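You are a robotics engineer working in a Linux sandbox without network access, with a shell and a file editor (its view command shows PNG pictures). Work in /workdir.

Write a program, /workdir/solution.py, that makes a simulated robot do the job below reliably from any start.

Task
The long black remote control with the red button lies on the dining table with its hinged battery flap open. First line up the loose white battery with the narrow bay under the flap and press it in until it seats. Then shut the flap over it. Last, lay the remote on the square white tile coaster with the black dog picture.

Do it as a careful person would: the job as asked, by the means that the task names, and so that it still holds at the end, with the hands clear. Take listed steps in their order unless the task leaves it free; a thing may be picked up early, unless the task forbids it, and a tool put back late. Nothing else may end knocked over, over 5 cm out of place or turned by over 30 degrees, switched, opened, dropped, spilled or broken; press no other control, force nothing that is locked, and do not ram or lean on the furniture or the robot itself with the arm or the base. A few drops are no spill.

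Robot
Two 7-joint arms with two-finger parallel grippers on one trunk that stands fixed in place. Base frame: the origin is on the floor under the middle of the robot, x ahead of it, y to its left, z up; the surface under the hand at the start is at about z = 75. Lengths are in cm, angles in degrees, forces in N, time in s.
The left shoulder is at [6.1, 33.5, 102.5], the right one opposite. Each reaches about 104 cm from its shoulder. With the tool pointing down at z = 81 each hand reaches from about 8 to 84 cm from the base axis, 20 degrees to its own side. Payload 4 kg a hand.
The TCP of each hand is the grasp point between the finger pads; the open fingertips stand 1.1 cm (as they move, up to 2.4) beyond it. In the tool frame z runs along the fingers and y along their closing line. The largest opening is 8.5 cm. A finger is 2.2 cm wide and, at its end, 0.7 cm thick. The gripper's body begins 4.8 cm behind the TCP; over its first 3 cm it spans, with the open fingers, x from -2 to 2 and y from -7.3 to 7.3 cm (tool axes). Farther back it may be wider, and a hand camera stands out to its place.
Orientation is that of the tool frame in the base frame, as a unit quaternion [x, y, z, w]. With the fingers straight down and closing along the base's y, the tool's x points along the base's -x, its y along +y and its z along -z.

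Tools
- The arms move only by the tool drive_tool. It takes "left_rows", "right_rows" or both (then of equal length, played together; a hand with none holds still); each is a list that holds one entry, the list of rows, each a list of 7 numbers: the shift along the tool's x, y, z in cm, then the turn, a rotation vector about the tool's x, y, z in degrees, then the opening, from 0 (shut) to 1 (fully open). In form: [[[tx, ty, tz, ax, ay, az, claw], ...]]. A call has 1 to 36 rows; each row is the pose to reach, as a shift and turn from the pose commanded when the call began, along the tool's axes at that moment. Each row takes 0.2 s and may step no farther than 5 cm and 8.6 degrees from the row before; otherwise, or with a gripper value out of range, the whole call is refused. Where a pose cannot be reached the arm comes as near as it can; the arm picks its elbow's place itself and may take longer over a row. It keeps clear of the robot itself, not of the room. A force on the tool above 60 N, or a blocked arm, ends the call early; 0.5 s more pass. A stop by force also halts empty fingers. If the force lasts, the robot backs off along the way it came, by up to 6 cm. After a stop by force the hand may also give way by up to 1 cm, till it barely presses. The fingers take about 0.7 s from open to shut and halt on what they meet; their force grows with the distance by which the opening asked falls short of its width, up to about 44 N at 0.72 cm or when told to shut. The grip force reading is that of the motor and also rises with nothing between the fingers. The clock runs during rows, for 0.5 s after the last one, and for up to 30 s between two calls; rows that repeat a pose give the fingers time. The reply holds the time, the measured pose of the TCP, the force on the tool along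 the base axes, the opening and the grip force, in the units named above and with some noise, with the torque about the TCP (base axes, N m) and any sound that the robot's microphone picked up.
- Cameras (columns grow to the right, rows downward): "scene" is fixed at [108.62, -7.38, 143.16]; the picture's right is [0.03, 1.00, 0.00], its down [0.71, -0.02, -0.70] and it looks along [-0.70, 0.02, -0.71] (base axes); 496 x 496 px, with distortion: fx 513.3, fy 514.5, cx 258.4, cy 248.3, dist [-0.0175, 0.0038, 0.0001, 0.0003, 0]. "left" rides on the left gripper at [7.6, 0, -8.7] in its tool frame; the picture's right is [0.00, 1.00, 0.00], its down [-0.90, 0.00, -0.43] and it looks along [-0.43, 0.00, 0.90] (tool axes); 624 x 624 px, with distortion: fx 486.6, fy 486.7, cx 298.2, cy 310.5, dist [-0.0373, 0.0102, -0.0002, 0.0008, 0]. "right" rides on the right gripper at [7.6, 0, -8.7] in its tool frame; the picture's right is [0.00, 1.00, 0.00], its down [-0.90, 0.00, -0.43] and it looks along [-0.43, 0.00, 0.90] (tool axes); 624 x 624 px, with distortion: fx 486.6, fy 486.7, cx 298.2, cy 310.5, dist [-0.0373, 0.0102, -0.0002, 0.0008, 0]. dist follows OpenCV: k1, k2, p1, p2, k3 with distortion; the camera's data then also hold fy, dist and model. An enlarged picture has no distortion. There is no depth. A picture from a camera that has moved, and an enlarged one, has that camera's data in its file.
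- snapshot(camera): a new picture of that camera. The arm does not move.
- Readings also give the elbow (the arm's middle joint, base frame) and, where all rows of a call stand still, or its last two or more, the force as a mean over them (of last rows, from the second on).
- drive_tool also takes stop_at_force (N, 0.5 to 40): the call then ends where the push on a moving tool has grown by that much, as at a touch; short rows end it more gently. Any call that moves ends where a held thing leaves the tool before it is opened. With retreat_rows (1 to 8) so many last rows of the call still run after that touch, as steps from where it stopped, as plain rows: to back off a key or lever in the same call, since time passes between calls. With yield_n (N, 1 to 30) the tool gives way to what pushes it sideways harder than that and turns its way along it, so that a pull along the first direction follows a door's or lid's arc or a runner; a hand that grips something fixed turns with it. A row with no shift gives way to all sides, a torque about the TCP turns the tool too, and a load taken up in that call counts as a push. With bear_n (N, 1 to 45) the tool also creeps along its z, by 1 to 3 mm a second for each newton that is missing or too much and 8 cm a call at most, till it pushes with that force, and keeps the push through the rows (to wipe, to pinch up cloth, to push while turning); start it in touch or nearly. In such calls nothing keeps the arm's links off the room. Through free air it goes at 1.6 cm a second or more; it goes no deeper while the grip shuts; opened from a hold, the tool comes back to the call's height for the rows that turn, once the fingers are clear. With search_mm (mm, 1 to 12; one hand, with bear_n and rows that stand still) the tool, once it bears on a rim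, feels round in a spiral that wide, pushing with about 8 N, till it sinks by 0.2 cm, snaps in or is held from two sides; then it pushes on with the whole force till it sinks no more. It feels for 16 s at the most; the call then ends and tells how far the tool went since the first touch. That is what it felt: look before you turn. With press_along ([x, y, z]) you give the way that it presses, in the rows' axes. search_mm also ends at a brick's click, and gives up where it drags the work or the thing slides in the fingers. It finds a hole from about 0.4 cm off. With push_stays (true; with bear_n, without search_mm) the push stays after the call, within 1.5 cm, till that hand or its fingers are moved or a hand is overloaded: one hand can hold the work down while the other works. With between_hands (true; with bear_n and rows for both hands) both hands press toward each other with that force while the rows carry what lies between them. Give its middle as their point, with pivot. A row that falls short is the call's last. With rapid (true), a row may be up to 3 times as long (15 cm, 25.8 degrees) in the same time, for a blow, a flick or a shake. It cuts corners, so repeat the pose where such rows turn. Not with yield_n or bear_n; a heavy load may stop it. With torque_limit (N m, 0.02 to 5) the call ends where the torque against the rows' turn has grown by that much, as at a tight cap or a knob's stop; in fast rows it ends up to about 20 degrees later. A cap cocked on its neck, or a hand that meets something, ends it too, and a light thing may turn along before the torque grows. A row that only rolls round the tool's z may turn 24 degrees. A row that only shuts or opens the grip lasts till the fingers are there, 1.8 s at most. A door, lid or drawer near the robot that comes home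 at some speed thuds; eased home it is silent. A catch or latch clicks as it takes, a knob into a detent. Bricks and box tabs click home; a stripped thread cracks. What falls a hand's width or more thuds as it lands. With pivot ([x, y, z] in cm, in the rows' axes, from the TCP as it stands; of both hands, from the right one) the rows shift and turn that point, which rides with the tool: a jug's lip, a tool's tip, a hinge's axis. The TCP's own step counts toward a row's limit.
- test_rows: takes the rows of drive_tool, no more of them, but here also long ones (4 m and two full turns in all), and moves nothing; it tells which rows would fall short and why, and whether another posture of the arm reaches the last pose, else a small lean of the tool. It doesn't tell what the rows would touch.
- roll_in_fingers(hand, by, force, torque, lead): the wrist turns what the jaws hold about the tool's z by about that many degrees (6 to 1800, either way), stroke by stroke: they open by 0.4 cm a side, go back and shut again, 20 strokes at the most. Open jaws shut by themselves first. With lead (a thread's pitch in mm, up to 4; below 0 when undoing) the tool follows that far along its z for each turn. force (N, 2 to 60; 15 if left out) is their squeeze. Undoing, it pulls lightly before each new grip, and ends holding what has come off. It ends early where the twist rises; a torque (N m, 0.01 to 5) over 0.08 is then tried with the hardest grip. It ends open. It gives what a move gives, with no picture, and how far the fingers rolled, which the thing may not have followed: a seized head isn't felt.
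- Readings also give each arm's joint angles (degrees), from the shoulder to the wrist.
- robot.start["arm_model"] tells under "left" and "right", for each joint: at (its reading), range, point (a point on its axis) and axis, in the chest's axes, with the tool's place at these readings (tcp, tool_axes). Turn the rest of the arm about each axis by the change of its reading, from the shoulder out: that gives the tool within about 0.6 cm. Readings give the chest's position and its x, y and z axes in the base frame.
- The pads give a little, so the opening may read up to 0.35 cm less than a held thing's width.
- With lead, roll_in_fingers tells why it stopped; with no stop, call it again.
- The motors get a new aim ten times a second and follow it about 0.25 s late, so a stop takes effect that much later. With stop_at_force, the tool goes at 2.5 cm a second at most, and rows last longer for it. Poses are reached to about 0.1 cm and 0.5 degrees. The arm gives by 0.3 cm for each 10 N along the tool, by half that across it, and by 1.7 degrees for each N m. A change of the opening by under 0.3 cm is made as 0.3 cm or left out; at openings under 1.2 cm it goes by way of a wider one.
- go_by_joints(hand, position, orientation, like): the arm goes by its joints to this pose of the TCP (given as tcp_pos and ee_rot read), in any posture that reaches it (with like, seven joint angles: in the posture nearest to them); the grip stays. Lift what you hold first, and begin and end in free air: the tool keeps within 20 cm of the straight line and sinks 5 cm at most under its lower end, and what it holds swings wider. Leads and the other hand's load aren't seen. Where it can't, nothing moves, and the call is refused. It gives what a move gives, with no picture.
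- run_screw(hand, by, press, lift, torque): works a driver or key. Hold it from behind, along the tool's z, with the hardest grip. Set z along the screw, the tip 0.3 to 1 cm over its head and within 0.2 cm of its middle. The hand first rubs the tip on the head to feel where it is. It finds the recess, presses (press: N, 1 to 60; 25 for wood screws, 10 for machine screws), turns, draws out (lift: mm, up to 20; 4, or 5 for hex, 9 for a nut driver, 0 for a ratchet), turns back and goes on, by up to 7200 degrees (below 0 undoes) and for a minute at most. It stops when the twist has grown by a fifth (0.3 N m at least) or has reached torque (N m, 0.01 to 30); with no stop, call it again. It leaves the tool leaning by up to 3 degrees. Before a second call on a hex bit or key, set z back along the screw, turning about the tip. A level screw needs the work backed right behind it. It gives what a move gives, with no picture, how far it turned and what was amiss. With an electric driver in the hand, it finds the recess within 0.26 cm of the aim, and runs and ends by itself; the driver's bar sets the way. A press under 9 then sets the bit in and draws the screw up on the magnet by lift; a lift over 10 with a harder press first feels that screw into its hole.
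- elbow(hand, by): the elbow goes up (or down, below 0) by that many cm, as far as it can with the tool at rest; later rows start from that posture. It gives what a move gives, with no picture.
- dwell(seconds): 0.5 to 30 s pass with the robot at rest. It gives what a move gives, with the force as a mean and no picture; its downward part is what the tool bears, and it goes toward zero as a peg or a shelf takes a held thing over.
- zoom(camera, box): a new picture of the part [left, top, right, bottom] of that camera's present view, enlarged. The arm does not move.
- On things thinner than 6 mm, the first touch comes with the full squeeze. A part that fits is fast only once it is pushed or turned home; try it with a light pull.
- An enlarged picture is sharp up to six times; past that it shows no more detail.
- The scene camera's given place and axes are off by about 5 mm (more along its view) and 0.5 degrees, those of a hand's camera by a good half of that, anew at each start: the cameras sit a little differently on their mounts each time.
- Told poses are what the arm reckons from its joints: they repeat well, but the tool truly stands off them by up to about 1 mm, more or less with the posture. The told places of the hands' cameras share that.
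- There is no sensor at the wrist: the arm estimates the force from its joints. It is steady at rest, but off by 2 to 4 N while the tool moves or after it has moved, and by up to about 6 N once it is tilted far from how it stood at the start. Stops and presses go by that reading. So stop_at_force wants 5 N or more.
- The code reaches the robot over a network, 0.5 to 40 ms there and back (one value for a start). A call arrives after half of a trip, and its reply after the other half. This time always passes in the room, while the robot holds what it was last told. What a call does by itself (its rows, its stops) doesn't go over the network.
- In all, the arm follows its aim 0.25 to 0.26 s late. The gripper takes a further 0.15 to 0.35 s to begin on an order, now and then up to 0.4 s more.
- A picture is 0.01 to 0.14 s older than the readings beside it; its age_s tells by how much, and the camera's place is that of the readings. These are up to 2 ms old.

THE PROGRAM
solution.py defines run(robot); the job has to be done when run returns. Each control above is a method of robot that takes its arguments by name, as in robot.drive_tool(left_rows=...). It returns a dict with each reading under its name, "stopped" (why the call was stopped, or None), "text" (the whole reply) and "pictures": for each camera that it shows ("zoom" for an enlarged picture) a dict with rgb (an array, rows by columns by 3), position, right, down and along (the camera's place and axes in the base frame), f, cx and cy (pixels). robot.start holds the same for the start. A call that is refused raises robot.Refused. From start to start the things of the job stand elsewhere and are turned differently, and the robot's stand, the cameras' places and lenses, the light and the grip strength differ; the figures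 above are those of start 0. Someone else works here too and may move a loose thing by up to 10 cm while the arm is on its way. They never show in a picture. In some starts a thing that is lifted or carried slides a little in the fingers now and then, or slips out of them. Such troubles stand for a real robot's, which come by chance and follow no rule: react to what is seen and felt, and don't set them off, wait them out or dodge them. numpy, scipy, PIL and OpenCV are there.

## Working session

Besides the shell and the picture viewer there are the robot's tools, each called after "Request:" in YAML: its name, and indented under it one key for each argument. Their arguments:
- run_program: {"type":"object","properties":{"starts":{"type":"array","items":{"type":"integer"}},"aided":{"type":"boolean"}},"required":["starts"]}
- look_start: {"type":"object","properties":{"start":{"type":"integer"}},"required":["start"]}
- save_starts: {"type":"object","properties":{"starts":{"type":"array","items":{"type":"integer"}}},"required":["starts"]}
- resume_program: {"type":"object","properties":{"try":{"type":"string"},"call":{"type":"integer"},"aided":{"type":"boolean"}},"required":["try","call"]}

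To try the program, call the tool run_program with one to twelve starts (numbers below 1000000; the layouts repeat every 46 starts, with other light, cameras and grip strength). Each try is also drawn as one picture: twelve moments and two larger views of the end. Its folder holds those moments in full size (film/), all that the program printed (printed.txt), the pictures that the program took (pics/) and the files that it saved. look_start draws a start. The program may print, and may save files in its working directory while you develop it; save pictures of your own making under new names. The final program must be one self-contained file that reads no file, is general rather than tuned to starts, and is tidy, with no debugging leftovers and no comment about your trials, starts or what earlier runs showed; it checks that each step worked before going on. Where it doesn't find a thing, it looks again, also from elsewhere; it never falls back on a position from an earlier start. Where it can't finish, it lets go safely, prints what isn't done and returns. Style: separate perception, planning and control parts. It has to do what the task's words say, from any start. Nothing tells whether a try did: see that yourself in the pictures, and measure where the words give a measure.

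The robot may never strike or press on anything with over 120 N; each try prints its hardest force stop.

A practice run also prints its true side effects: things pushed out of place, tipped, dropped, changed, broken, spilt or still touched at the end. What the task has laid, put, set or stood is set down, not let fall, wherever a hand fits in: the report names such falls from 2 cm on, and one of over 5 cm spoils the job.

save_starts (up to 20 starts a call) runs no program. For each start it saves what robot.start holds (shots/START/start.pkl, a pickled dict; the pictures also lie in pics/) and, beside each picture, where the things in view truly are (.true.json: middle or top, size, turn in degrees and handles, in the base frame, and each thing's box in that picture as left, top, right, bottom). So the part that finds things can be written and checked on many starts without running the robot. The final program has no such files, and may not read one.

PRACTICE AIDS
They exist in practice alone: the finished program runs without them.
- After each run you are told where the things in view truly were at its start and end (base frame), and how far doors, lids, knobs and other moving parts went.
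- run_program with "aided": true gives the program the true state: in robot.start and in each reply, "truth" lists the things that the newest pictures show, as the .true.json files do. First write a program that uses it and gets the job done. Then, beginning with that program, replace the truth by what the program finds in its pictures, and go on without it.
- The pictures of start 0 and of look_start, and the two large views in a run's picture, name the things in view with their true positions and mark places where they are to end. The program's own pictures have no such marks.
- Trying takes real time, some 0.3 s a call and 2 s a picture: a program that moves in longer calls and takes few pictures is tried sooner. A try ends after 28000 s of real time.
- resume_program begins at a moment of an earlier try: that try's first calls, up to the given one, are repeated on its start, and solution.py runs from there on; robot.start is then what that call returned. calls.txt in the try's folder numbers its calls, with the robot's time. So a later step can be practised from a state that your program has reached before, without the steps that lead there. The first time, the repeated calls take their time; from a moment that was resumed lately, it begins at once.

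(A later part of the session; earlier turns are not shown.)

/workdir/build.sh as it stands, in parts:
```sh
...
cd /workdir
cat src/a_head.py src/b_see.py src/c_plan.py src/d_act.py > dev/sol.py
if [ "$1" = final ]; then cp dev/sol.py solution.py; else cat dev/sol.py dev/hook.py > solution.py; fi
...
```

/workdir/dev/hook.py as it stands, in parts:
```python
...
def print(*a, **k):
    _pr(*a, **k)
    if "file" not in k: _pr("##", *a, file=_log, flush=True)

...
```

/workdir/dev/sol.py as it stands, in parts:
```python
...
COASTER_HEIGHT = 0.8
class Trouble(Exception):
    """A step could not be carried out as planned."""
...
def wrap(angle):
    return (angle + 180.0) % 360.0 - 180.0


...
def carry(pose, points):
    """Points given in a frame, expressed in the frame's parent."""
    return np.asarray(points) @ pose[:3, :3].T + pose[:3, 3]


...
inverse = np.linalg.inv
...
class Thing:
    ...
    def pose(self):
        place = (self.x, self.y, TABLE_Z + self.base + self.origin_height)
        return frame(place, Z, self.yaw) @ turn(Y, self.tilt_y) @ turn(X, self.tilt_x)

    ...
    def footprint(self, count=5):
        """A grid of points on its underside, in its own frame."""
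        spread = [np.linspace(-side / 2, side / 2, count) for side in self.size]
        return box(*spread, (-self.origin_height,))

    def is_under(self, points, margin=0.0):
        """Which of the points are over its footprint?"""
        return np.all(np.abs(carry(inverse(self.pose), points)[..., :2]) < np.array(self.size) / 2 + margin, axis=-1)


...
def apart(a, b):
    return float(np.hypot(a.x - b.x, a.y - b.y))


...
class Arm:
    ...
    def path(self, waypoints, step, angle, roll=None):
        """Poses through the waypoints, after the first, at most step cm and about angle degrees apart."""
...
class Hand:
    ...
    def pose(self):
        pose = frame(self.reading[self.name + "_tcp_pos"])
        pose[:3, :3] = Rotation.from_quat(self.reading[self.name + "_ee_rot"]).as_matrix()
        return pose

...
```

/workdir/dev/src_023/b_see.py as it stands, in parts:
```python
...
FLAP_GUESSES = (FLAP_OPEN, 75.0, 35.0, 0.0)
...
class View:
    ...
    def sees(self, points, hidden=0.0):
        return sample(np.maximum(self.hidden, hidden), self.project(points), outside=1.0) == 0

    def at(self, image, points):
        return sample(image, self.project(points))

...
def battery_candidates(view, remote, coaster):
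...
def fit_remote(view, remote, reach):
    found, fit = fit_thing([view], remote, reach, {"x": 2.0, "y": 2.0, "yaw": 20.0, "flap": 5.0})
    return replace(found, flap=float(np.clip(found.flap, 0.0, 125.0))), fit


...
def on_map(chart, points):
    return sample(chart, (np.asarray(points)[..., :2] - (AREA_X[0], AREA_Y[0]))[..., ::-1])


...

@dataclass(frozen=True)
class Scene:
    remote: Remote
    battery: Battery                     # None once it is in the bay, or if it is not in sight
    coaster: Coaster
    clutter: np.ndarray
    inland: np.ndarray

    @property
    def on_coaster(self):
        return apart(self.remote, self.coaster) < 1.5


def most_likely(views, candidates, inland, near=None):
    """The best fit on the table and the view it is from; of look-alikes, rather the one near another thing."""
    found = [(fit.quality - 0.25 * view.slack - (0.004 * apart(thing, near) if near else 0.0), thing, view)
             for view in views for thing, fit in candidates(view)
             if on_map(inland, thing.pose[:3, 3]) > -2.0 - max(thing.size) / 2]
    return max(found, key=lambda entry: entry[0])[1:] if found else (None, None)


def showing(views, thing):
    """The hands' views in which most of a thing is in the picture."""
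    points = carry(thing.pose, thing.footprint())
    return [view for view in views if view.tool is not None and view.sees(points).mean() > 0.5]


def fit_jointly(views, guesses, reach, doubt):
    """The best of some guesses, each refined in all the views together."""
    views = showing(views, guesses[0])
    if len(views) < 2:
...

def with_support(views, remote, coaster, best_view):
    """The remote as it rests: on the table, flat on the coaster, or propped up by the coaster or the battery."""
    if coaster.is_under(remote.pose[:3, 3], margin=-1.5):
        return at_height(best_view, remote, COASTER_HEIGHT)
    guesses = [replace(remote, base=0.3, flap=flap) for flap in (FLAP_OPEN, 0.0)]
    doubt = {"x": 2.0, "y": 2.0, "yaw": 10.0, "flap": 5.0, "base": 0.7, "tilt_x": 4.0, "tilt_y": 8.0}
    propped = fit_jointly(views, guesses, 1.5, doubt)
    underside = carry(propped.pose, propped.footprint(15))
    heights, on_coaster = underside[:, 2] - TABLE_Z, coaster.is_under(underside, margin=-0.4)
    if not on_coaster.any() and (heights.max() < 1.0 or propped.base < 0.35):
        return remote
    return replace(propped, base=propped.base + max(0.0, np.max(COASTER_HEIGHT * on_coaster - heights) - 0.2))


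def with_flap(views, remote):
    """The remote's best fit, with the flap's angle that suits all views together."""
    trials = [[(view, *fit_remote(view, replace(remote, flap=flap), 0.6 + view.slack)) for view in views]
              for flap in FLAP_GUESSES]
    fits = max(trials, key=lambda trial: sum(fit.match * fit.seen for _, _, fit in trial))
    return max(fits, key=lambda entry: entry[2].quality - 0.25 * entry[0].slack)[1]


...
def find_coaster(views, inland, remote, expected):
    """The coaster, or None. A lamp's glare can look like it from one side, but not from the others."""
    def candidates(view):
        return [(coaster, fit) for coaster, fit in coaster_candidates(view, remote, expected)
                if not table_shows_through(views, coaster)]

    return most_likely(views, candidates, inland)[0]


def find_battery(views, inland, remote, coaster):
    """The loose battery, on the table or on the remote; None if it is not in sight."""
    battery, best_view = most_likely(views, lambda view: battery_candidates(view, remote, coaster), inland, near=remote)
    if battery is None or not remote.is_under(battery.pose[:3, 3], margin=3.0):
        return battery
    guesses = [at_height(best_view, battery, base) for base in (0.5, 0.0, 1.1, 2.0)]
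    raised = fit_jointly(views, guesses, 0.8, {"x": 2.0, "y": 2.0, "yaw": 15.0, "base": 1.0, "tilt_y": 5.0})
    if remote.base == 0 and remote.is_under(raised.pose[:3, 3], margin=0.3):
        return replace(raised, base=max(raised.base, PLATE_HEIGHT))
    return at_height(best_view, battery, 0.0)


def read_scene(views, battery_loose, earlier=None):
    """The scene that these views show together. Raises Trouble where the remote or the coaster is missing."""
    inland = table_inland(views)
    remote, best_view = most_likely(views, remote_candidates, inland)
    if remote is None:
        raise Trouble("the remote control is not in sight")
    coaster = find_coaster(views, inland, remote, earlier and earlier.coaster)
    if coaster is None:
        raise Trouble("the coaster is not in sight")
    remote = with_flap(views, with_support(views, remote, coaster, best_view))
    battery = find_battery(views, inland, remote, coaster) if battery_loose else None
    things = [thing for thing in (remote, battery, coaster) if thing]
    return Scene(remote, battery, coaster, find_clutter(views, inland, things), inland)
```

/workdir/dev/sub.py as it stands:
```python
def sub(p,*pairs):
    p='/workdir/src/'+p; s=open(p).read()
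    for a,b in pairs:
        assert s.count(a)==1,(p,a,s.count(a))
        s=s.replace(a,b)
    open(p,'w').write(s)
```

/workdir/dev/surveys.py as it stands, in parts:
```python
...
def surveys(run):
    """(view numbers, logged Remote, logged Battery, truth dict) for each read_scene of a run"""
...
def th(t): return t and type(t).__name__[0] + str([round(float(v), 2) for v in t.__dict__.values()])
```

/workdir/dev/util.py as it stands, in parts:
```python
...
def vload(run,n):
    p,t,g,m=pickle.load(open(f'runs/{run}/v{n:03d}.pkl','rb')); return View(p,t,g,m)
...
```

```bash
cd /workdir && cat dev/surveys.py; echo ------; cat dev/util.py; echo -----; cat dev/t_rs.py; echo; ls runs | tail -30; du -sh runs; df -h . | tail -1
```

```text
from util import *
import re, ast
def RR(v): return Remote(*v) if len(v)==7 else Remote(*v[:3],base=v[4],flap=v[3])
def surveys(run):
    """(view numbers, logged Remote, logged Battery, truth dict) for each read_scene of a run"""
    L=open(f'runs/{run}/log.txt').read().split('\n'); tr={}
    for l in L:
        m=re.match(r'\s+look (\d+) \w+ (\{.*\})',l)
        if m: tr.update(ast.literal_eval(m.group(2)))
        if l.startswith('PLAN'): tr={}
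        m=re.match(r'\s+read_scene R(\[.*?\]) (None|B\[.*?\]) C(\[.*?\]) views (.*)',l)
        if m: yield eval(m.group(4)),RR(eval(m.group(1))),None if m.group(2)=='None' else Battery(*eval(m.group(2)[1:])),Coaster(*eval(m.group(3))),dict(tr)
def th(t): return t and type(t).__name__[0] + str([round(float(v), 2) for v in t.__dict__.values()])
------
import sys; sys.path.insert(0,'dev')
from sol import *
import pickle, json, time, glob
from PIL import Image
def draw(im,view,shape,col=(0,255,0),k=1):
    for part in shape:
        h=cv2.convexHull(np.clip((view.project(part)+0.5)*k-0.5,-1e4,1e4).astype('f4'))
        cv2.polylines(im,[np.round(h*8).astype('i4')],True,col,1,cv2.LINE_AA,3)
def gam(a,g=0.6): return (255*(a/255.)**g).astype('u1').copy()
def tool_of(d,h):
    T=np.eye(4); T[:3,:3]=Rotation.from_quat(d[h+'_ee_rot']).as_matrix(); T[:3,3]=d[h+'_tcp_pos']; return T
def tool_p(p):
    T=np.eye(4); T[:3,:3]=p['R']; T[:3,3]=p['tcp']; return T
def start(s): return pickle.load(open(f'shots/{s%46}/start.pkl','rb'))
def true_things(s):
    th={}
    for c in ['scene','left','right']:
        for t in json.load(open(f'shots/{s%46}/pics/000_{c}.true.json'))['things']: th[t['name']]=t
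    r,b,c=th['remote control'],th['battery'],th['tile coaster']
    return Remote(*r["centre"][:2],r["yaw"]),Battery(*b['centre'][:2],b['yaw']),Coaster(*c['centre'][:2],c['yaw'])
def start_mount(s,h):
    d=start(s); return camera_mount(View(d['pictures'][h],tool_of(d,h),d[h+'_finger_gap']))
def start_views(s):
    d=start(s)
    return [View(d['pictures'][h],tool_of(d,h),8.5,start_mount(s,h)) for h in HANDS]+[View(d['pictures']['scene'])]
def survey_views(s):
    out=[]
    for h in HANDS:
        p=pickle.load(open(f'runs/012_start{s}/survey_{h}.pkl','rb'))
        out.append(View(p,tool_p(p),p['gap'],camera_mount(View(p,tool_p(p),p['gap']))))
    return out+[View(pickle.load(open(f'runs/012_start{s}/survey_scene.pkl','rb')))]
SS=[2,3,5,8,9,11,12,17,22,25,27,29]
def vload(run,n):
    p,t,g,m=pickle.load(open(f'runs/{run}/v{n:03d}.pkl','rb')); return View(p,t,g,m)
def sheet(ims,cols,out,size=None):
    if size: ims=[cv2.resize(i,(size,size),interpolation=cv2.INTER_AREA) for i in ims]
    while len(ims)%cols: ims.append(np.zeros_like(ims[0]))
    Image.fromarray(np.vstack([np.hstack(ims[k:k+cols]) for k in range(0,len(ims),cols)])).save(out)
-----
from surveys import *
for run in sys.argv[1:]:
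    prev=None
    for k,(ns,R,B,C,tr) in enumerate(surveys(run)):
        if k>5: break
        vs=[vload(run,n) for n in ns]
        for sel in ([vs] if len(vs)<6 else [[vs[i] for i in (0,3,4,7,8)],vs]):
            t=time.time()
            try: sc=read_scene(sel,B is not None,prev)
            except Trouble as e: print(run,k,len(sel),e); continue
            prev=sc; r=sc.remote; c=tr.get('ontrol')
            e=c and np.r_[carry(inverse(r.pose),c[0])-(0,0,1),wrap(r.yaw-c[1])].round(2)
            bad=c is None or np.abs(e[:3]).max()>0.45 or abs(e[3])>2.5 or abs(r.flap-tr.get('y flap',r.flap))>12 or r.tilt_x or (sc.battery and sc.battery.base)
            print(run,k,len(sel),*((th(r),th(sc.battery),c,tr.get('y flap'),tr.get('attery'),e) if bad else ('ok',e)),f'{time.time()-t:.0f}s',flush=True)

023_start112
023_start113
023_start114
023_start115
023_start116
023_start117
023_start118
023_start119
023_start120
023_start121
023_start150
023_start152
025_start115
025_start121
029_start121
030_start121
031_start121
032_start121
033_start121
034_start121
035_start121
036_start121
037_start114
037_start115
037_start116
037_start117
037_start119
037_start2000
037_start2012
037_start2026
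7.4G	runs
/dev/vda        252G  9.5G   72G  12% /
```

```bash
cd /workdir && cp -r src dev/src_037 && cat > /tmp/e1.py <<'EOF'
import sys; sys.path.insert(0,'/workdir/dev')
from sub import sub
sub('b_see.py',
('''    def at(self, image, points):
''','''    def shows(self, thing):
        """Is the whole thing in the picture, and not behind the fingers?"""
        return self.sees(np.vstack([*thing.shape, carry(thing.pose, thing.footprint())])).all()

    def error(self, thing):
        """How far off the thing's place may be, as judged from here; it grows with distance and slant."""
        ray = self.origin - thing.pose[:3, 3]
        return (self.slack + 0.008 * np.linalg.norm(ray)) * np.linalg.norm(ray) / ray[2]

    def at(self, image, points):
'''),
('''def most_likely(views, candidates, inland, near=None):
    """The best fit on the table and the view it is from; of look-alikes, rather the one near another thing."""
    found = [(fit.quality - 0.25 * view.slack - (0.004 * apart(thing, near) if near else 0.0), thing, view)
             for view in views for thing, fit in candidates(view)
             if on_map(inland, thing.pose[:3, 3]) > -2.0 - max(thing.size) / 2]
    return max(found, key=lambda entry: entry[0])[1:] if found else (None, None)


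def showing(views, thing):
    """The hands' views in which most of a thing is in the picture."""
    points = carry(thing.pose, thing.footprint())
    return [view for view in views if view.tool is not None and view.sees(points).mean() > 0.5]
''','''@dataclass(frozen=True)
class Sighting:
    view: View
    thing: Thing
    fit: Fit

    @property
    def sharpness(self):
        return self.fit.quality - 0.5 * self.view.error(self.thing)

    def at_height(self, base):
        return at_height(self.view, self.thing, base)


def most_likely(views, candidates, inland, near=None):
    """The sharpest sighting of the likeliest candidate on the table; of look-alikes, rather one near another thing."""
    def likelihood(seen):
        return seen.fit.quality - 0.25 * seen.view.slack - (0.004 * apart(seen.thing, near) if near else 0.0)

    found = [Sighting(view, thing, fit) for view in views for thing, fit in candidates(view)
             if on_map(inland, thing.pose[:3, 3]) > -2.0 - max(thing.size) / 2]
    best = max(found, key=likelihood, default=None)
    return max((seen for seen in found if apart(seen.thing, best.thing) < 3.0), key=lambda seen: seen.sharpness,
               default=None)


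def showing(views, thing):
    """The hands' views that show a thing whole."""
    return [view for view in views if view.tool is not None and view.shows(thing)]
'''),
('''def with_support(views, remote, coaster, best_view):
    """The remote as it rests: on the table, flat on the coaster, or propped up by the coaster or the battery."""
    if coaster.is_under(remote.pose[:3, 3], margin=-1.5):
        return at_height(best_view, remote, COASTER_HEIGHT)
''','''def with_support(views, sighting, coaster, maybe_on_battery):
    """The remote as it rests: on the table, flat on the coaster, or propped up by the coaster or the battery."""
    remote = sighting.thing
    if coaster.is_under(remote.pose[:3, 3], margin=-1.5):
        return sighting.at_height(COASTER_HEIGHT)
    if not (maybe_on_battery or coaster.is_under(carry(remote.pose, remote.footprint(15)), margin=1.5).any()):
        return remote
'''),
('''    trials = [[(view, *fit_remote(view, replace(remote, flap=flap), 0.6 + view.slack)) for view in views]
              for flap in FLAP_GUESSES]
    fits = max(trials, key=lambda trial: sum(fit.match * fit.seen for _, _, fit in trial))
    return max(fits, key=lambda entry: entry[2].quality - 0.25 * entry[0].slack)[1]
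''','''    views = [view for view in views if view.shows(replace(remote, flap=90.0))] or views
    trials = [[Sighting(view, *fit_remote(view, replace(remote, flap=flap), 0.6 + view.slack)) for view in views]
              for flap in FLAP_GUESSES]
    best = max(trials, key=lambda trial: sum(seen.fit.match * seen.fit.seen for seen in trial))
    return max(best, key=lambda seen: seen.sharpness).thing
'''),
('''    """The coaster, or None. A lamp's glare can look like it from one side, but not from the others."""
''','''    """A sighting of the coaster, or None. A lamp's glare can look like it from one side, but not from the others."""
'''),
('''    return most_likely(views, candidates, inland)[0]


def find_battery(views, inland, remote, coaster):
    """The loose battery, on the table or on the remote; None if it is not in sight."""
    battery, best_view = most_likely(views, lambda view: battery_candidates(view, remote, coaster), inland, near=remote)
    if battery is None or not remote.is_under(battery.pose[:3, 3], margin=3.0):
        return battery
    guesses = [at_height(best_view, battery, base) for base in (0.5, 0.0, 1.1, 2.0)]
''','''    return most_likely(views, candidates, inland)


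def find_battery(views, inland, remote, coaster):
    """A sighting of the loose battery, or None."""
    return most_likely(views, lambda view: battery_candidates(view, remote, coaster), inland, near=remote)


def is_beside(sighting, remote):
    return remote.is_under(sighting.thing.pose[:3, 3], margin=3.0)


def with_height(views, sighting, remote):
    """The loose battery as it rests: on the table or on the remote."""
    if not is_beside(sighting, remote):
        return sighting.thing
    guesses = [sighting.at_height(base) for base in (0.5, 0.0, 1.1, 2.0)]
'''),
('''    return at_height(best_view, battery, 0.0)
''','''    return sighting.at_height(0.0)
'''),
('''    remote, best_view = most_likely(views, remote_candidates, inland)
    if remote is None:
        raise Trouble("the remote control is not in sight")
    coaster = find_coaster(views, inland, remote, earlier and earlier.coaster)
    if coaster is None:
        raise Trouble("the coaster is not in sight")
    remote = with_flap(views, with_support(views, remote, coaster, best_view))
    battery = find_battery(views, inland, remote, coaster) if battery_loose else None
''','''    seen_remote = most_likely(views, remote_candidates, inland)
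    if seen_remote is None:
        raise Trouble("the remote control is not in sight")
    seen_coaster = find_coaster(views, inland, seen_remote.thing, earlier and earlier.coaster)
    if seen_coaster is None:
        raise Trouble("the coaster is not in sight")
    coaster = seen_coaster.thing
    seen_battery = find_battery(views, inland, seen_remote.thing, coaster) if battery_loose else None
    maybe_on_battery = is_beside(seen_battery, seen_remote.thing) if seen_battery else battery_loose
    remote = with_flap(views, with_support(views, seen_remote, coaster, maybe_on_battery))
    battery = seen_battery and with_height(views, seen_battery, remote)
'''),
)
EOF
python3 /tmp/e1.py && ./build.sh && cat > dev/t_e.py <<'EOF'
from surveys import *
# how many sharp whole views do surveys have, and how large are the errors
for run in sys.argv[1:]:
    prev=None
    for k,(ns,R,B,C,tr) in enumerate(surveys(run)):
        if k>6: break
        vs=[vload(run,n) for n in ns]
        t=time.time()
        try: sc=read_scene(vs,B is not None,prev)
        except Trouble as e: print(run,k,e); continue
        prev=sc; r=sc.remote; c=tr.get('ontrol'); co=tr.get('oaster'); b=tr.get('attery')
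        e=c and np.r_[carry(inverse(r.pose),c[0])-(0,0,1),wrap(r.yaw-c[1])].round(1).tolist()
        old=c and np.r_[carry(inverse(R.pose),c[0])-(0,0,1),wrap(R.yaw-c[1])].round(1).tolist()
        ec=co and round(float(np.hypot(sc.coaster.x-co[0][0],sc.coaster.y-co[0][1])),1)
        oc=co and round(float(np.hypot(C.x-co[0][0],C.y-co[0][1])),1)
        eb=b and sc.battery and round(float(np.hypot(sc.battery.x-b[0][0],sc.battery.y-b[0][1])),1)
        ob=b and B and round(float(np.hypot(B.x-b[0][0],B.y-b[0][1])),1)
        print(run[4:],k,'R',e,'old',old,'flap',round(r.flap),tr.get('y flap'),'base',round(r.base,1),[round(float(v.error(r)),1) for v in showing(vs,r)],'C',ec,oc,[round(float(v.error(sc.coaster)),1) for v in showing(vs,sc.coaster)],'B',eb,ob,f'{time.time()-t:.0f}s',flush=True)
EOF
(cd /workdir; PYTHONPATH=dev:$PYTHONPATH timeout 560 python3 dev/t_e.py 037_start114 037_start119 037_start2000 037_start115 > /tmp/o1.txt 2>&1 &  PYTHONPATH=dev:$PYTHONPATH timeout 560 python3 dev/t_e.py 037_start116 037_start117 037_start2012 037_start2026 > /tmp/o2.txt 2>&1; wait); cat /tmp/o1.txt /tmp/o2.txt
```

```text
start114 0 R [0.1, -0.0, 0.0, -0.1] old [0.1, -0.0, 0.0, -0.1] flap 117 118.0 base 0.0 [0.8, 1.2] C 0.3 1.7 [] B 0.2 0.2 5s
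start114 1 R [-1.3, -0.7, 0.0, -0.3] old [0.1, 0.1, 0.0, 0.2] flap 116 118.0 base 0.0 [] C 0.2 1.7 [] B 0.2 0.2 4s
start114 2 R [-1.3, -0.7, 0.0, 0.3] old [0.1, 0.0, 0.0, 0.5] flap 123 125.0 base 0.0 [] C 0.3 1.7 [] B None None 3s
start114 3 R [-1.3, -0.6, 0.0, 0.5] old [0.2, 0.2, 0.0, 0.4] flap 0 -0.0 base 0.0 [] C 0.3 1.7 [] B None None 3s
start114 4 R [0.0, 0.4, 0.0, -0.1] old [0.1, 0.5, 0.0, -0.9] flap 0 -0.0 base 0.8 [0.6] C 0.2 0.2 [0.6] B None None 3s
start114 5 R [0.1, 0.4, 0.0, -0.3] old [0.1, 0.5, 0.0, -1.2] flap 0 -0.0 base 0.8 [0.6] C 0.3 0.3 [0.6] B None None 3s
start119 0 R [-0.1, 0.1, 0.0, -0.5] old [-0.1, 0.1, 0.0, -0.5] flap 120 118.0 base 0.0 [0.9, 1.6, 0.9, 1.5] C 0.0 0.0 [1.3] B 0.5 0.2 5s
start119 1 R [-0.1, 0.4, 0.0, 0.5] old [-0.1, 0.4, 0.0, 0.5] flap 117 118.1 base 0.0 [0.8, 0.8] C 0.1 0.1 [1.3] B 0.4 0.4 4s
start119 2 R [-0.3, 0.1, 0.0, -0.3] old [-0.3, 0.9, -1.0, -0.4] flap 117 118.1 base 0.0 [0.8] C 0.1 0.1 [1.3] B 0.5 0.5 4s
start119 3 R [-0.4, 0.1, 0.0, -0.3] old [0.4, 0.2, 0.0, 0.4] flap 116 118.1 base 0.0 [0.8] C 0.5 0.5 [0.8, 1.3] B 0.4 0.4 4s
start119 4 R [-0.4, 0.1, 0.0, 0.0] old [0.4, 0.2, 0.0, 0.7] flap 116 118.1 base 0.0 [0.8] C 0.0 0.0 [1.3] B None None 3s
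start119 5 R [-0.4, 0.1, 0.0, -0.0] old [-0.0, 0.3, -1.0, 1.8] flap 0 -0.0 base 0.0 [0.8] C 0.1 0.1 [1.3] B None None 3s
start119 6 R [0.2, 0.1, 0.0, 0.2] old [0.2, 0.1, 0.0, 0.2] flap 0 -0.0 base 0.8 [0.6] C 0.2 0.5 [0.6, 1.3] B None None 4s
start2000 0 R [-0.2, 0.0, 0.0, -0.4] old [-0.2, 0.0, 0.0, -0.4] flap 118 118.0 base 0.0 [0.8, 1.2] C 0.2 1.7 [] B 0.2 0.2 5s
start2000 1 R [-0.2, -0.0, 0.0, -0.1] old [-0.2, -0.0, 0.0, -0.1] flap 120 120.4 base 0.0 [0.8, 1.2] C 0.2 1.7 [] B 0.2 0.2 5s
start2000 2 R [-1.1, -0.3, 0.0, -1.0] old [-0.0, -0.2, 0.0, -0.4] flap 118 120.5 base 0.0 [] C 0.2 1.7 [] B 0.2 0.2 5s
start2000 3 R [-1.1, -0.2, 0.0, -0.7] old [-0.0, -0.2, 0.0, -0.3] flap 118 120.5 base 0.0 [] C 0.2 1.7 [] B 0.5 0.3 5s
start2000 4 R [-1.0, -0.3, 0.0, -0.9] old [0.0, -0.2, 0.0, -0.4] flap 118 120.6 base 0.0 [] C 0.2 1.7 [] B 0.3 0.3 5s
start2000 5 R [-1.0, -0.3, 0.0, -0.9] old [0.0, -0.2, 0.0, -0.4] flap 118 120.6 base 0.0 [] C 0.2 1.7 [] B 0.3 0.3 5s
start2000 6 R [-1.0, -0.3, 0.0, -0.9] old [0.1, -0.2, 0.0, -0.4] flap 118 120.6 base 0.0 [] C 0.2 1.7 [] B 0.3 0.3 5s
start115 0 R [-0.2, 0.0, 0.0, -0.6] old [-0.2, 0.0, 0.0, -0.6] flap 117 118.0 base 0.0 [0.8, 1.2] C 0.1 0.1 [0.7, 1.0] B 0.3 0.3 5s
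start115 1 R [-0.1, -0.1, 0.0, -0.2] old [-0.1, -0.1, 0.0, -0.2] flap 119 120.9 base 0.0 [0.7, 1.1] C 0.2 0.2 [0.7, 1.0] B 0.3 0.3 5s
start115 2 R [0.0, 0.3, 0.0, 1.0] old [0.1, -0.2, 0.0, -0.4] flap 0 120.9 base 0.0 [1.2] C 0.1 0.1 [0.7, 1.0] B 0.4 0.4 5s
start115 3 R [0.1, 0.4, 0.0, 1.1] old [0.1, -0.1, 0.0, -0.1] flap 0 121.2 base 0.0 [1.2] C 0.2 0.2 [0.7, 0.9] B None None 3s
start115 4 R [-0.0, 0.3, 0.0, 1.1] old [0.1, -0.1, 0.0, -0.4] flap 0 -0.0 base 0.0 [1.2] C 0.2 0.2 [0.7, 1.0] B None None 3s
start115 5 R [-0.1, -0.1, 0.0, 0.0] old [-0.1, -0.1, 0.0, 0.0] flap 0 -0.0 base 0.8 [0.5, 0.7, 0.9] C 0.1 0.1 [0.6, 0.7, 0.9] B None None 3s
start116 0 R [0.3, 0.1, 0.0, -0.5] old [-0.4, -0.2, 0.0, -0.4] flap 116 118.0 base 0.0 [0.9, 1.7, 0.9, 1.5] C 0.3 0.3 [0.7] B 0.2 0.3 5s
start116 1 R [0.1, 0.2, 0.0, -0.2] old [0.1, 0.2, 0.0, -0.2] flap 117 119.3 base 0.0 [0.7, 1.1] C 0.3 0.3 [0.7] B 0.2 0.2 4s
start116 2 R [0.1, 0.2, 0.0, -0.2] old [0.1, 0.2, 0.0, -0.2] flap 117 119.3 base 0.0 [0.7, 1.1] C 0.3 0.3 [0.7] B 0.3 0.4 5s
start116 3 R [0.2, 0.2, 0.0, 0.6] old [0.2, 0.2, 0.0, 0.6] flap 123 124.9 base 0.0 [0.7, 1.1] C 0.3 0.3 [0.7] B None None 3s
start116 4 R [0.1, 0.2, 0.0, 0.4] old [0.1, 0.3, 0.0, 0.4] flap 0 -0.0 base 0.0 [0.7, 1.1] C 0.3 0.3 [0.7] B None None 3s
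start116 5 R [-0.0, 0.3, 0.0, 0.2] old [-0.0, 0.3, 0.0, 0.2] flap 0 -0.0 base 0.8 [] C 0.2 0.2 [0.6, 0.7] B None None 3s
start117 0 R [-0.0, -0.1, 0.0, 0.2] old [-0.0, -0.1, 0.0, 0.2] flap 116 118.0 base 0.0 [0.8, 1.5, 0.8, 1.4] C 0.2 0.2 [] B 0.2 0.2 5s
start117 1 R [0.2, 0.0, 0.0, 0.0] old [0.2, 0.0, 0.0, 0.0] flap 116 118.7 base 0.0 [0.8, 1.2] C 0.2 0.2 [] B 0.2 0.8 4s
start117 2 R [0.3, 0.0, 0.0, 0.2] old [0.3, 0.0, 0.0, 0.2] flap 122 124.7 base 0.0 [0.8, 1.2] C 0.2 0.2 [] B None None 2s
start117 3 R [0.3, -0.0, 0.0, -0.1] old [0.0, -0.1, 0.0, -0.4] flap 0 -0.0 base 0.0 [0.8, 1.2] C 0.2 0.2 [] B None None 3s
start117 4 R [0.1, 0.3, 0.0, 0.6] old [0.3, 0.2, 0.0, -0.4] flap 0 -0.0 base 0.8 [] C 0.1 0.1 [0.5] B None None 3s
start2012 0 R [0.1, -0.1, 0.0, -0.0] old [0.1, -0.1, 0.0, -0.0] flap 118 118.0 base 0.0 [1.1, 2.0, 1.0, 1.6] C 0.2 0.2 [0.7, 0.8] B 0.1 0.1 4s
start2012 1 R [-1.3, -1.1, 0.0, -1.0] old [-0.3, 0.0, 0.0, -0.5] flap 118 118.1 base 0.0 [] C 0.2 0.3 [0.7, 0.8] B 0.1 0.1 4s
start2012 2 R [-1.2, -1.1, 0.0, -0.3] old [-0.2, -0.0, 0.0, 0.1] flap 120 118.2 base 0.0 [] C 0.2 0.2 [0.7, 0.8] B None None 3s
start2012 3 R [-1.3, -1.1, 0.0, -0.0] old [-0.2, 0.0, 0.0, -0.4] flap 0 -0.0 base 0.0 [] C 0.2 0.2 [0.7, 0.8] B None None 3s
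start2012 4 R [-0.2, -0.1, 0.0, 0.4] old [-0.2, -0.1, 0.0, 0.4] flap 1 -0.0 base 0.8 [0.6, 0.7, 0.8] C 0.2 0.2 [0.6, 0.7, 0.8] B None None 3s
start2026 0 R [0.0, 0.1, 0.0, -0.3] old [0.0, 0.1, 0.0, -0.3] flap 117 118.0 base 0.0 [1.0, 1.9, 0.9, 1.5] C 0.1 0.1 [1.4, 1.2] B 0.0 0.1 5s
start2026 1 R [-0.0, 0.2, 0.0, -0.2] old [-0.0, 0.2, 0.0, -0.2] flap 117 118.9 base 0.0 [0.7, 1.0] C 0.0 0.0 [1.2] B 0.1 0.1 4s
start2026 2 R [-0.1, 0.2, 0.0, 0.5] old [-0.1, 0.2, 0.0, 0.5] flap 118 119.9 base 0.0 [0.7, 1.0] C 0.1 0.1 [1.2, 1.4] B None None 2s
start2026 3 R [-0.1, 0.2, 0.0, 0.0] old [-0.1, 0.2, 0.0, 0.0] flap 0 -0.0 base 0.0 [0.7, 1.0] C 0.1 0.1 [1.4, 1.2] B None None 2s
start2026 4 R [-0.0, 0.1, 0.0, -0.6] old [-0.0, 0.1, 0.0, -0.6] flap 0 -0.0 base 0.8 [0.6, 1.4] C 0.1 0.1 [0.6, 1.4, 1.2] B None None 3s
```

```bash
cd /workdir && cat dev/t_b.py; cat > dev/t_f.py <<'EOF'
from surveys import *
def show(run,ns,R):
    vs=[vload(run,n) for n in ns]
    for flap in FLAP_GUESSES:
        row=[]
        for v in vs:
            r,f=fit_remote(v,replace(R,flap=flap),0.6+v.slack)
            row.append(f"{'W' if v.shows(r) else ' '}m{f.match:.2f} s{f.seen:.2f} f{r.flap:3.0f}")
        print(flap,' | '.join(row))
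for run,ks in (('037_start115',(2,3,4)),):
    S=list(surveys(run))
    for k in ks:
        ns,R,B,C,tr=S[k]; print(run,k,ns,th(R),tr.get('y flap')); show(run,ns,R)
S=list(surveys('037_start2000'))
for k,(ns,R,B,C,tr) in enumerate(S):
    if R.base and k<22: print(k,ns,th(R),tr.get('y flap')); show('037_start2000',ns,R)
EOF
PYTHONPATH=dev:$PYTHONPATH timeout 560 python3 dev/t_f.py
```

```text
from util import *
run='037_start2000'
R=Remote(54.9,-44.1,60,0.8,flap=0); C=Coaster(56.3,-43.1,121)
ims=[]
for n in [111,112,113,114,115,116,117,118]:
    v=vload(run,n); im=gam(v.rgb); draw(im,v,R.shape); draw(im,v,C.shape,(0,0,255)); ims.append(im)
    print(n,v.slack,v.origin.round(1),[(round(r.x,1),round(r.y,1),round(r.yaw),round(r.flap),round(f.match,2),round(f.seen,2)) for r,f in remote_candidates(v)], [(round(c.x,1),round(c.y,1),round(f.match,2),round(f.seen,2)) for c,f in coaster_candidates(v,R,C)])
sheet(ims,4,'/tmp/a.png',480)
037_start115 2 [20, 21, 22, 23, 24] R[61.06, 4.74, 179.65, 0.0, 0.0, 0.0, 119.15] 120.9
118.0  m0.96 s0.89 f119 | Wm0.45 s1.00 f125 |  m0.58 s0.82 f119 |  m0.74 s0.64 f119 | Wm0.46 s1.00 f125
75.0  m0.79 s0.89 f 74 | Wm0.43 s1.00 f 87 |  m0.62 s0.68 f 75 |  m0.76 s0.60 f 75 | Wm0.42 s1.00 f 93
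35.0  m0.73 s0.91 f 33 | Wm0.40 s1.00 f 35 |  m0.60 s0.68 f 35 |  m0.72 s0.64 f 35 | Wm0.40 s1.00 f 32
0.0  m0.69 s0.91 f  0 | Wm0.51 s1.00 f  0 |  m0.64 s0.70 f  1 |  m0.75 s0.78 f  0 | Wm0.48 s1.00 f  0
037_start115 3 [31, 32, 33, 34, 35] R[60.99, 4.91, 179.88, 0.0, 0.0, 0.0, 119.35] 121.2
118.0  m0.95 s0.89 f119 | Wm0.44 s1.00 f125 |  m0.71 s0.76 f120 |  m0.74 s0.64 f119 | Wm0.52 s1.00 f125
75.0  m0.81 s0.89 f 71 | Wm0.43 s1.00 f 88 |  m0.59 s0.66 f 75 |  m0.65 s0.62 f 76 | Wm0.47 s1.00 f 94
35.0  m0.75 s0.90 f 33 | Wm0.41 s1.00 f 36 |  m0.60 s0.66 f 35 |  m0.64 s0.65 f 35 | Wm0.45 s1.00 f 32
0.0  m0.70 s0.90 f  0 | Wm0.52 s1.00 f  0 |  m0.61 s0.69 f  1 |  m0.72 s0.78 f  0 | Wm0.52 s1.00 f  0
037_start115 4 [37, 38, 39, 40, 41] R[61.05, 4.88, 179.6, 0.0, 0.0, 0.0, 0.0] -0.0
118.0  m0.71 s0.89 f117 | Wm0.40 s1.00 f118 |  m0.50 s0.78 f118 |  m0.68 s0.66 f118 | Wm0.45 s1.00 f120
75.0  m0.74 s0.89 f 73 | Wm0.40 s1.00 f 78 |  m0.73 s0.66 f 74 |  m0.69 s0.61 f 75 | Wm0.45 s1.00 f 71
35.0  m0.86 s0.90 f 29 | Wm0.39 s1.00 f 34 |  m0.74 s0.66 f 32 |  m0.67 s0.68 f 30 | Wm0.53 s1.00 f 30
0.0  m0.99 s0.91 f  0 | Wm0.51 s1.00 f  0 |  m0.77 s0.69 f  0 |  m0.80 s0.78 f  0 | Wm0.63 s1.00 f  0
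12 [111, 112, 113, 114, 115, 116] R[55.0, -44.22, 60.69, 0.8, 0.0, 0.0, 71.51] -0.0
118.0  m0.52 s0.84 f119 |  m0.48 s0.49 f115 |  m0.39 s0.41 f118 |  m0.00 s0.00 f118 |  m0.13 s0.12 f118 | Wm0.46 s1.00 f117
75.0  m0.51 s0.84 f 70 |  m0.35 s0.43 f 78 |  m0.42 s0.38 f 74 |  m0.00 s0.00 f 75 |  m0.10 s0.10 f 75 | Wm0.49 s1.00 f 75
35.0  m0.51 s0.79 f 21 |  m0.41 s0.44 f 39 |  m0.72 s0.35 f 12 |  m0.00 s0.00 f 35 |  m0.27 s0.06 f 35 | Wm0.67 s1.00 f 28
0.0  m0.65 s0.80 f  0 |  m0.62 s0.49 f  0 |  m0.54 s0.35 f  3 |  m0.00 s0.00 f  0 |  m0.27 s0.08 f  0 | Wm0.79 s1.00 f  0
13 [118, 119, 120, 121, 122] R[53.71, -45.21, 59.23, 0.8, 0.0, 0.0, 0.0] -0.0
118.0  m0.01 s0.41 f118 |  m0.15 s0.22 f119 |  m0.00 s0.00 f118 |  m0.11 s0.14 f118 | Wm0.45 s1.00 f117
75.0  m0.45 s0.49 f 86 |  m0.45 s0.37 f 68 |  m0.00 s0.00 f 75 |  m0.05 s0.12 f 75 | Wm0.48 s1.00 f 75
35.0  m0.38 s0.43 f 35 |  m0.72 s0.35 f 13 |  m0.00 s0.00 f 35 |  m0.11 s0.10 f 35 | Wm0.67 s1.00 f 28
0.0  m0.56 s0.50 f  0 |  m0.00 s0.19 f  0 |  m0.00 s0.00 f  0 |  m0.27 s0.08 f  0 | Wm0.81 s1.00 f  0
14 [124, 125, 126, 127, 128] R[54.29, -43.97, 59.03, 0.8, 0.0, 0.0, 11.87] -0.0
118.0  m0.48 s0.50 f115 |  m0.08 s0.37 f125 |  m0.00 s0.00 f118 |  m0.13 s0.15 f118 | Wm0.47 s1.00 f117
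75.0  m0.39 s0.43 f 70 |  m0.49 s0.38 f 77 |  m0.00 s0.00 f 75 |  m0.07 s0.14 f 75 | Wm0.48 s1.00 f 75
35.0  m0.37 s0.47 f 28 |  m0.77 s0.36 f 12 |  m0.00 s0.00 f 35 |  m0.08 s0.10 f 35 | Wm0.67 s1.00 f 28
0.0  m0.60 s0.50 f  0 |  m0.61 s0.36 f  4 |  m0.00 s0.00 f  0 |  m0.22 s0.11 f  0 | Wm0.81 s1.00 f  0
15 [131, 132, 133, 134, 135] R[53.71, -45.21, 59.24, 0.8, 0.0, 0.0, 0.0] -0.0
118.0  m0.01 s0.42 f118 |  m0.33 s0.39 f118 |  m0.00 s0.00 f118 |  m0.14 s0.12 f118 | Wm0.44 s1.00 f117
75.0  m0.37 s0.43 f 83 |  m0.44 s0.38 f 68 |  m0.00 s0.00 f 75 |  m0.07 s0.12 f 75 | Wm0.48 s1.00 f 75
35.0  m0.44 s0.43 f 28 |  m0.72 s0.35 f 12 |  m0.00 s0.00 f 35 |  m0.23 s0.09 f 35 | Wm0.64 s1.00 f 28
0.0  m0.61 s0.50 f  0 |  m0.62 s0.34 f  0 |  m0.00 s0.00 f  0 |  m0.23 s0.09 f  0 | Wm0.79 s1.00 f  0
16 [137, 138, 139, 140, 141] R[53.71, -45.22, 59.14, 0.8, 0.0, 0.0, 0.0] -0.0
118.0  m0.01 s0.40 f118 |  m0.40 s0.39 f114 |  m0.00 s0.00 f118 |  m0.24 s0.12 f118 | Wm0.44 s1.00 f117
75.0  m0.46 s0.48 f 86 |  m0.47 s0.39 f 69 |  m0.00 s0.00 f 75 |  m0.09 s0.12 f 75 | Wm0.48 s1.00 f 75
35.0  m0.35 s0.42 f 31 |  m0.77 s0.36 f 12 |  m0.00 s0.00 f 35 |  m0.28 s0.07 f 35 | Wm0.65 s1.00 f 28
0.0  m0.60 s0.48 f  5 |  m0.67 s0.36 f  4 |  m0.00 s0.00 f  0 |  m0.23 s0.09 f  0 | Wm0.80 s1.00 f  0
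17 [143, 144, 145, 146, 147] R[53.71, -45.22, 59.24, 0.8, 0.0, 0.0, 0.0] -0.0
118.0  m0.00 s0.46 f118 |  m0.17 s0.22 f119 |  m0.00 s0.00 f118 |  m0.29 s0.12 f118 | Wm0.44 s1.00 f117
75.0  m0.43 s0.51 f 87 |  m0.44 s0.38 f 68 |  m0.00 s0.00 f 75 |  m0.11 s0.11 f 75 | Wm0.48 s1.00 f 75
35.0  m0.36 s0.43 f 31 |  m0.72 s0.35 f 11 |  m0.00 s0.00 f 35 |  m0.24 s0.08 f 35 | Wm0.67 s1.00 f 28
0.0  m0.56 s0.52 f  0 |  m0.03 s0.23 f  4 |  m0.00 s0.00 f  0 |  m0.28 s0.07 f  0 | Wm0.80 s1.00 f  0
18 [149, 150, 151, 152, 153] R[53.71, -45.22, 59.2, 0.8, 0.0, 0.0, 0.0] -0.0
118.0  m0.00 s0.40 f118 |  m0.39 s0.40 f114 |  m0.00 s0.00 f118 |  m0.38 s0.11 f118 | Wm0.47 s1.00 f117
75.0  m0.33 s0.43 f 84 |  m0.45 s0.39 f 68 |  m0.00 s0.00 f 75 |  m0.13 s0.11 f 75 | Wm0.49 s1.00 f 75
35.0  m0.39 s0.43 f 31 |  m0.73 s0.37 f 10 |  m0.00 s0.00 f 35 |  m0.23 s0.08 f 35 | Wm0.67 s1.00 f 28
0.0  m0.58 s0.48 f  6 |  m0.67 s0.36 f  2 |  m0.00 s0.00 f  0 |  m0.28 s0.08 f  0 | Wm0.80 s1.00 f  0
19 [155, 156, 157, 158, 159] R[53.71, -45.21, 59.19, 0.8, 0.0, 0.0, 0.0] -0.0
118.0  m0.00 s0.41 f118 |  m0.37 s0.40 f114 |  m0.00 s0.00 f118 |  m0.14 s0.13 f118 | Wm0.47 s1.00 f118
75.0  m0.37 s0.44 f 84 |  m0.51 s0.39 f 68 |  m0.00 s0.00 f 75 |  m0.07 s0.12 f 75 | Wm0.46 s1.00 f 75
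35.0  m0.40 s0.43 f 29 |  m0.63 s0.37 f 11 |  m0.00 s0.00 f 35 |  m0.11 s0.09 f 35 | Wm0.66 s1.00 f 28
0.0  m0.58 s0.49 f  4 |  m0.00 s0.23 f  1 |  m0.00 s0.00 f  0 |  m0.27 s0.09 f  0 | Wm0.77 s1.00 f  0
20 [161, 162, 163, 164, 165] R[53.71, -45.22, 59.2, 0.8, 0.0, 0.0, 0.0] -0.0
118.0  m0.01 s0.40 f118 |  m0.17 s0.21 f118 |  m0.00 s0.00 f118 |  m0.26 s0.11 f118 | Wm0.46 s1.00 f117
75.0  m0.40 s0.43 f 84 |  m0.47 s0.37 f 68 |  m0.00 s0.00 f 75 |  m0.08 s0.10 f 75 | Wm0.48 s1.00 f 75
35.0  m0.42 s0.42 f 29 |  m0.72 s0.35 f 12 |  m0.00 s0.00 f 35 |  m0.01 s0.08 f 35 | Wm0.67 s1.00 f 28
0.0  m0.57 s0.49 f  5 |  m0.03 s0.28 f  4 |  m0.00 s0.00 f  0 |  m0.27 s0.07 f  0 | Wm0.81 s1.00 f  0
21 [167, 168, 169, 170, 171] R[53.71, -45.21, 59.26, 0.8, 0.0, 0.0, 0.0] -0.0
118.0  m0.00 s0.44 f118 |  m0.45 s0.39 f114 |  m0.00 s0.00 f118 |  m0.20 s0.14 f118 | Wm0.46 s1.00 f117
75.0  m0.44 s0.48 f 87 |  m0.44 s0.38 f 68 |  m0.00 s0.00 f 75 |  m0.07 s0.13 f 75 | Wm0.48 s1.00 f 75
35.0  m0.36 s0.42 f 31 |  m0.72 s0.35 f 12 |  m0.00 s0.00 f 35 |  m0.11 s0.11 f 35 | Wm0.68 s1.00 f 28
0.0  m0.65 s0.49 f  3 |  m0.04 s0.18 f  0 |  m0.00 s0.00 f  0 |  m0.24 s0.09 f  0 | Wm0.80 s1.00 f  0
```

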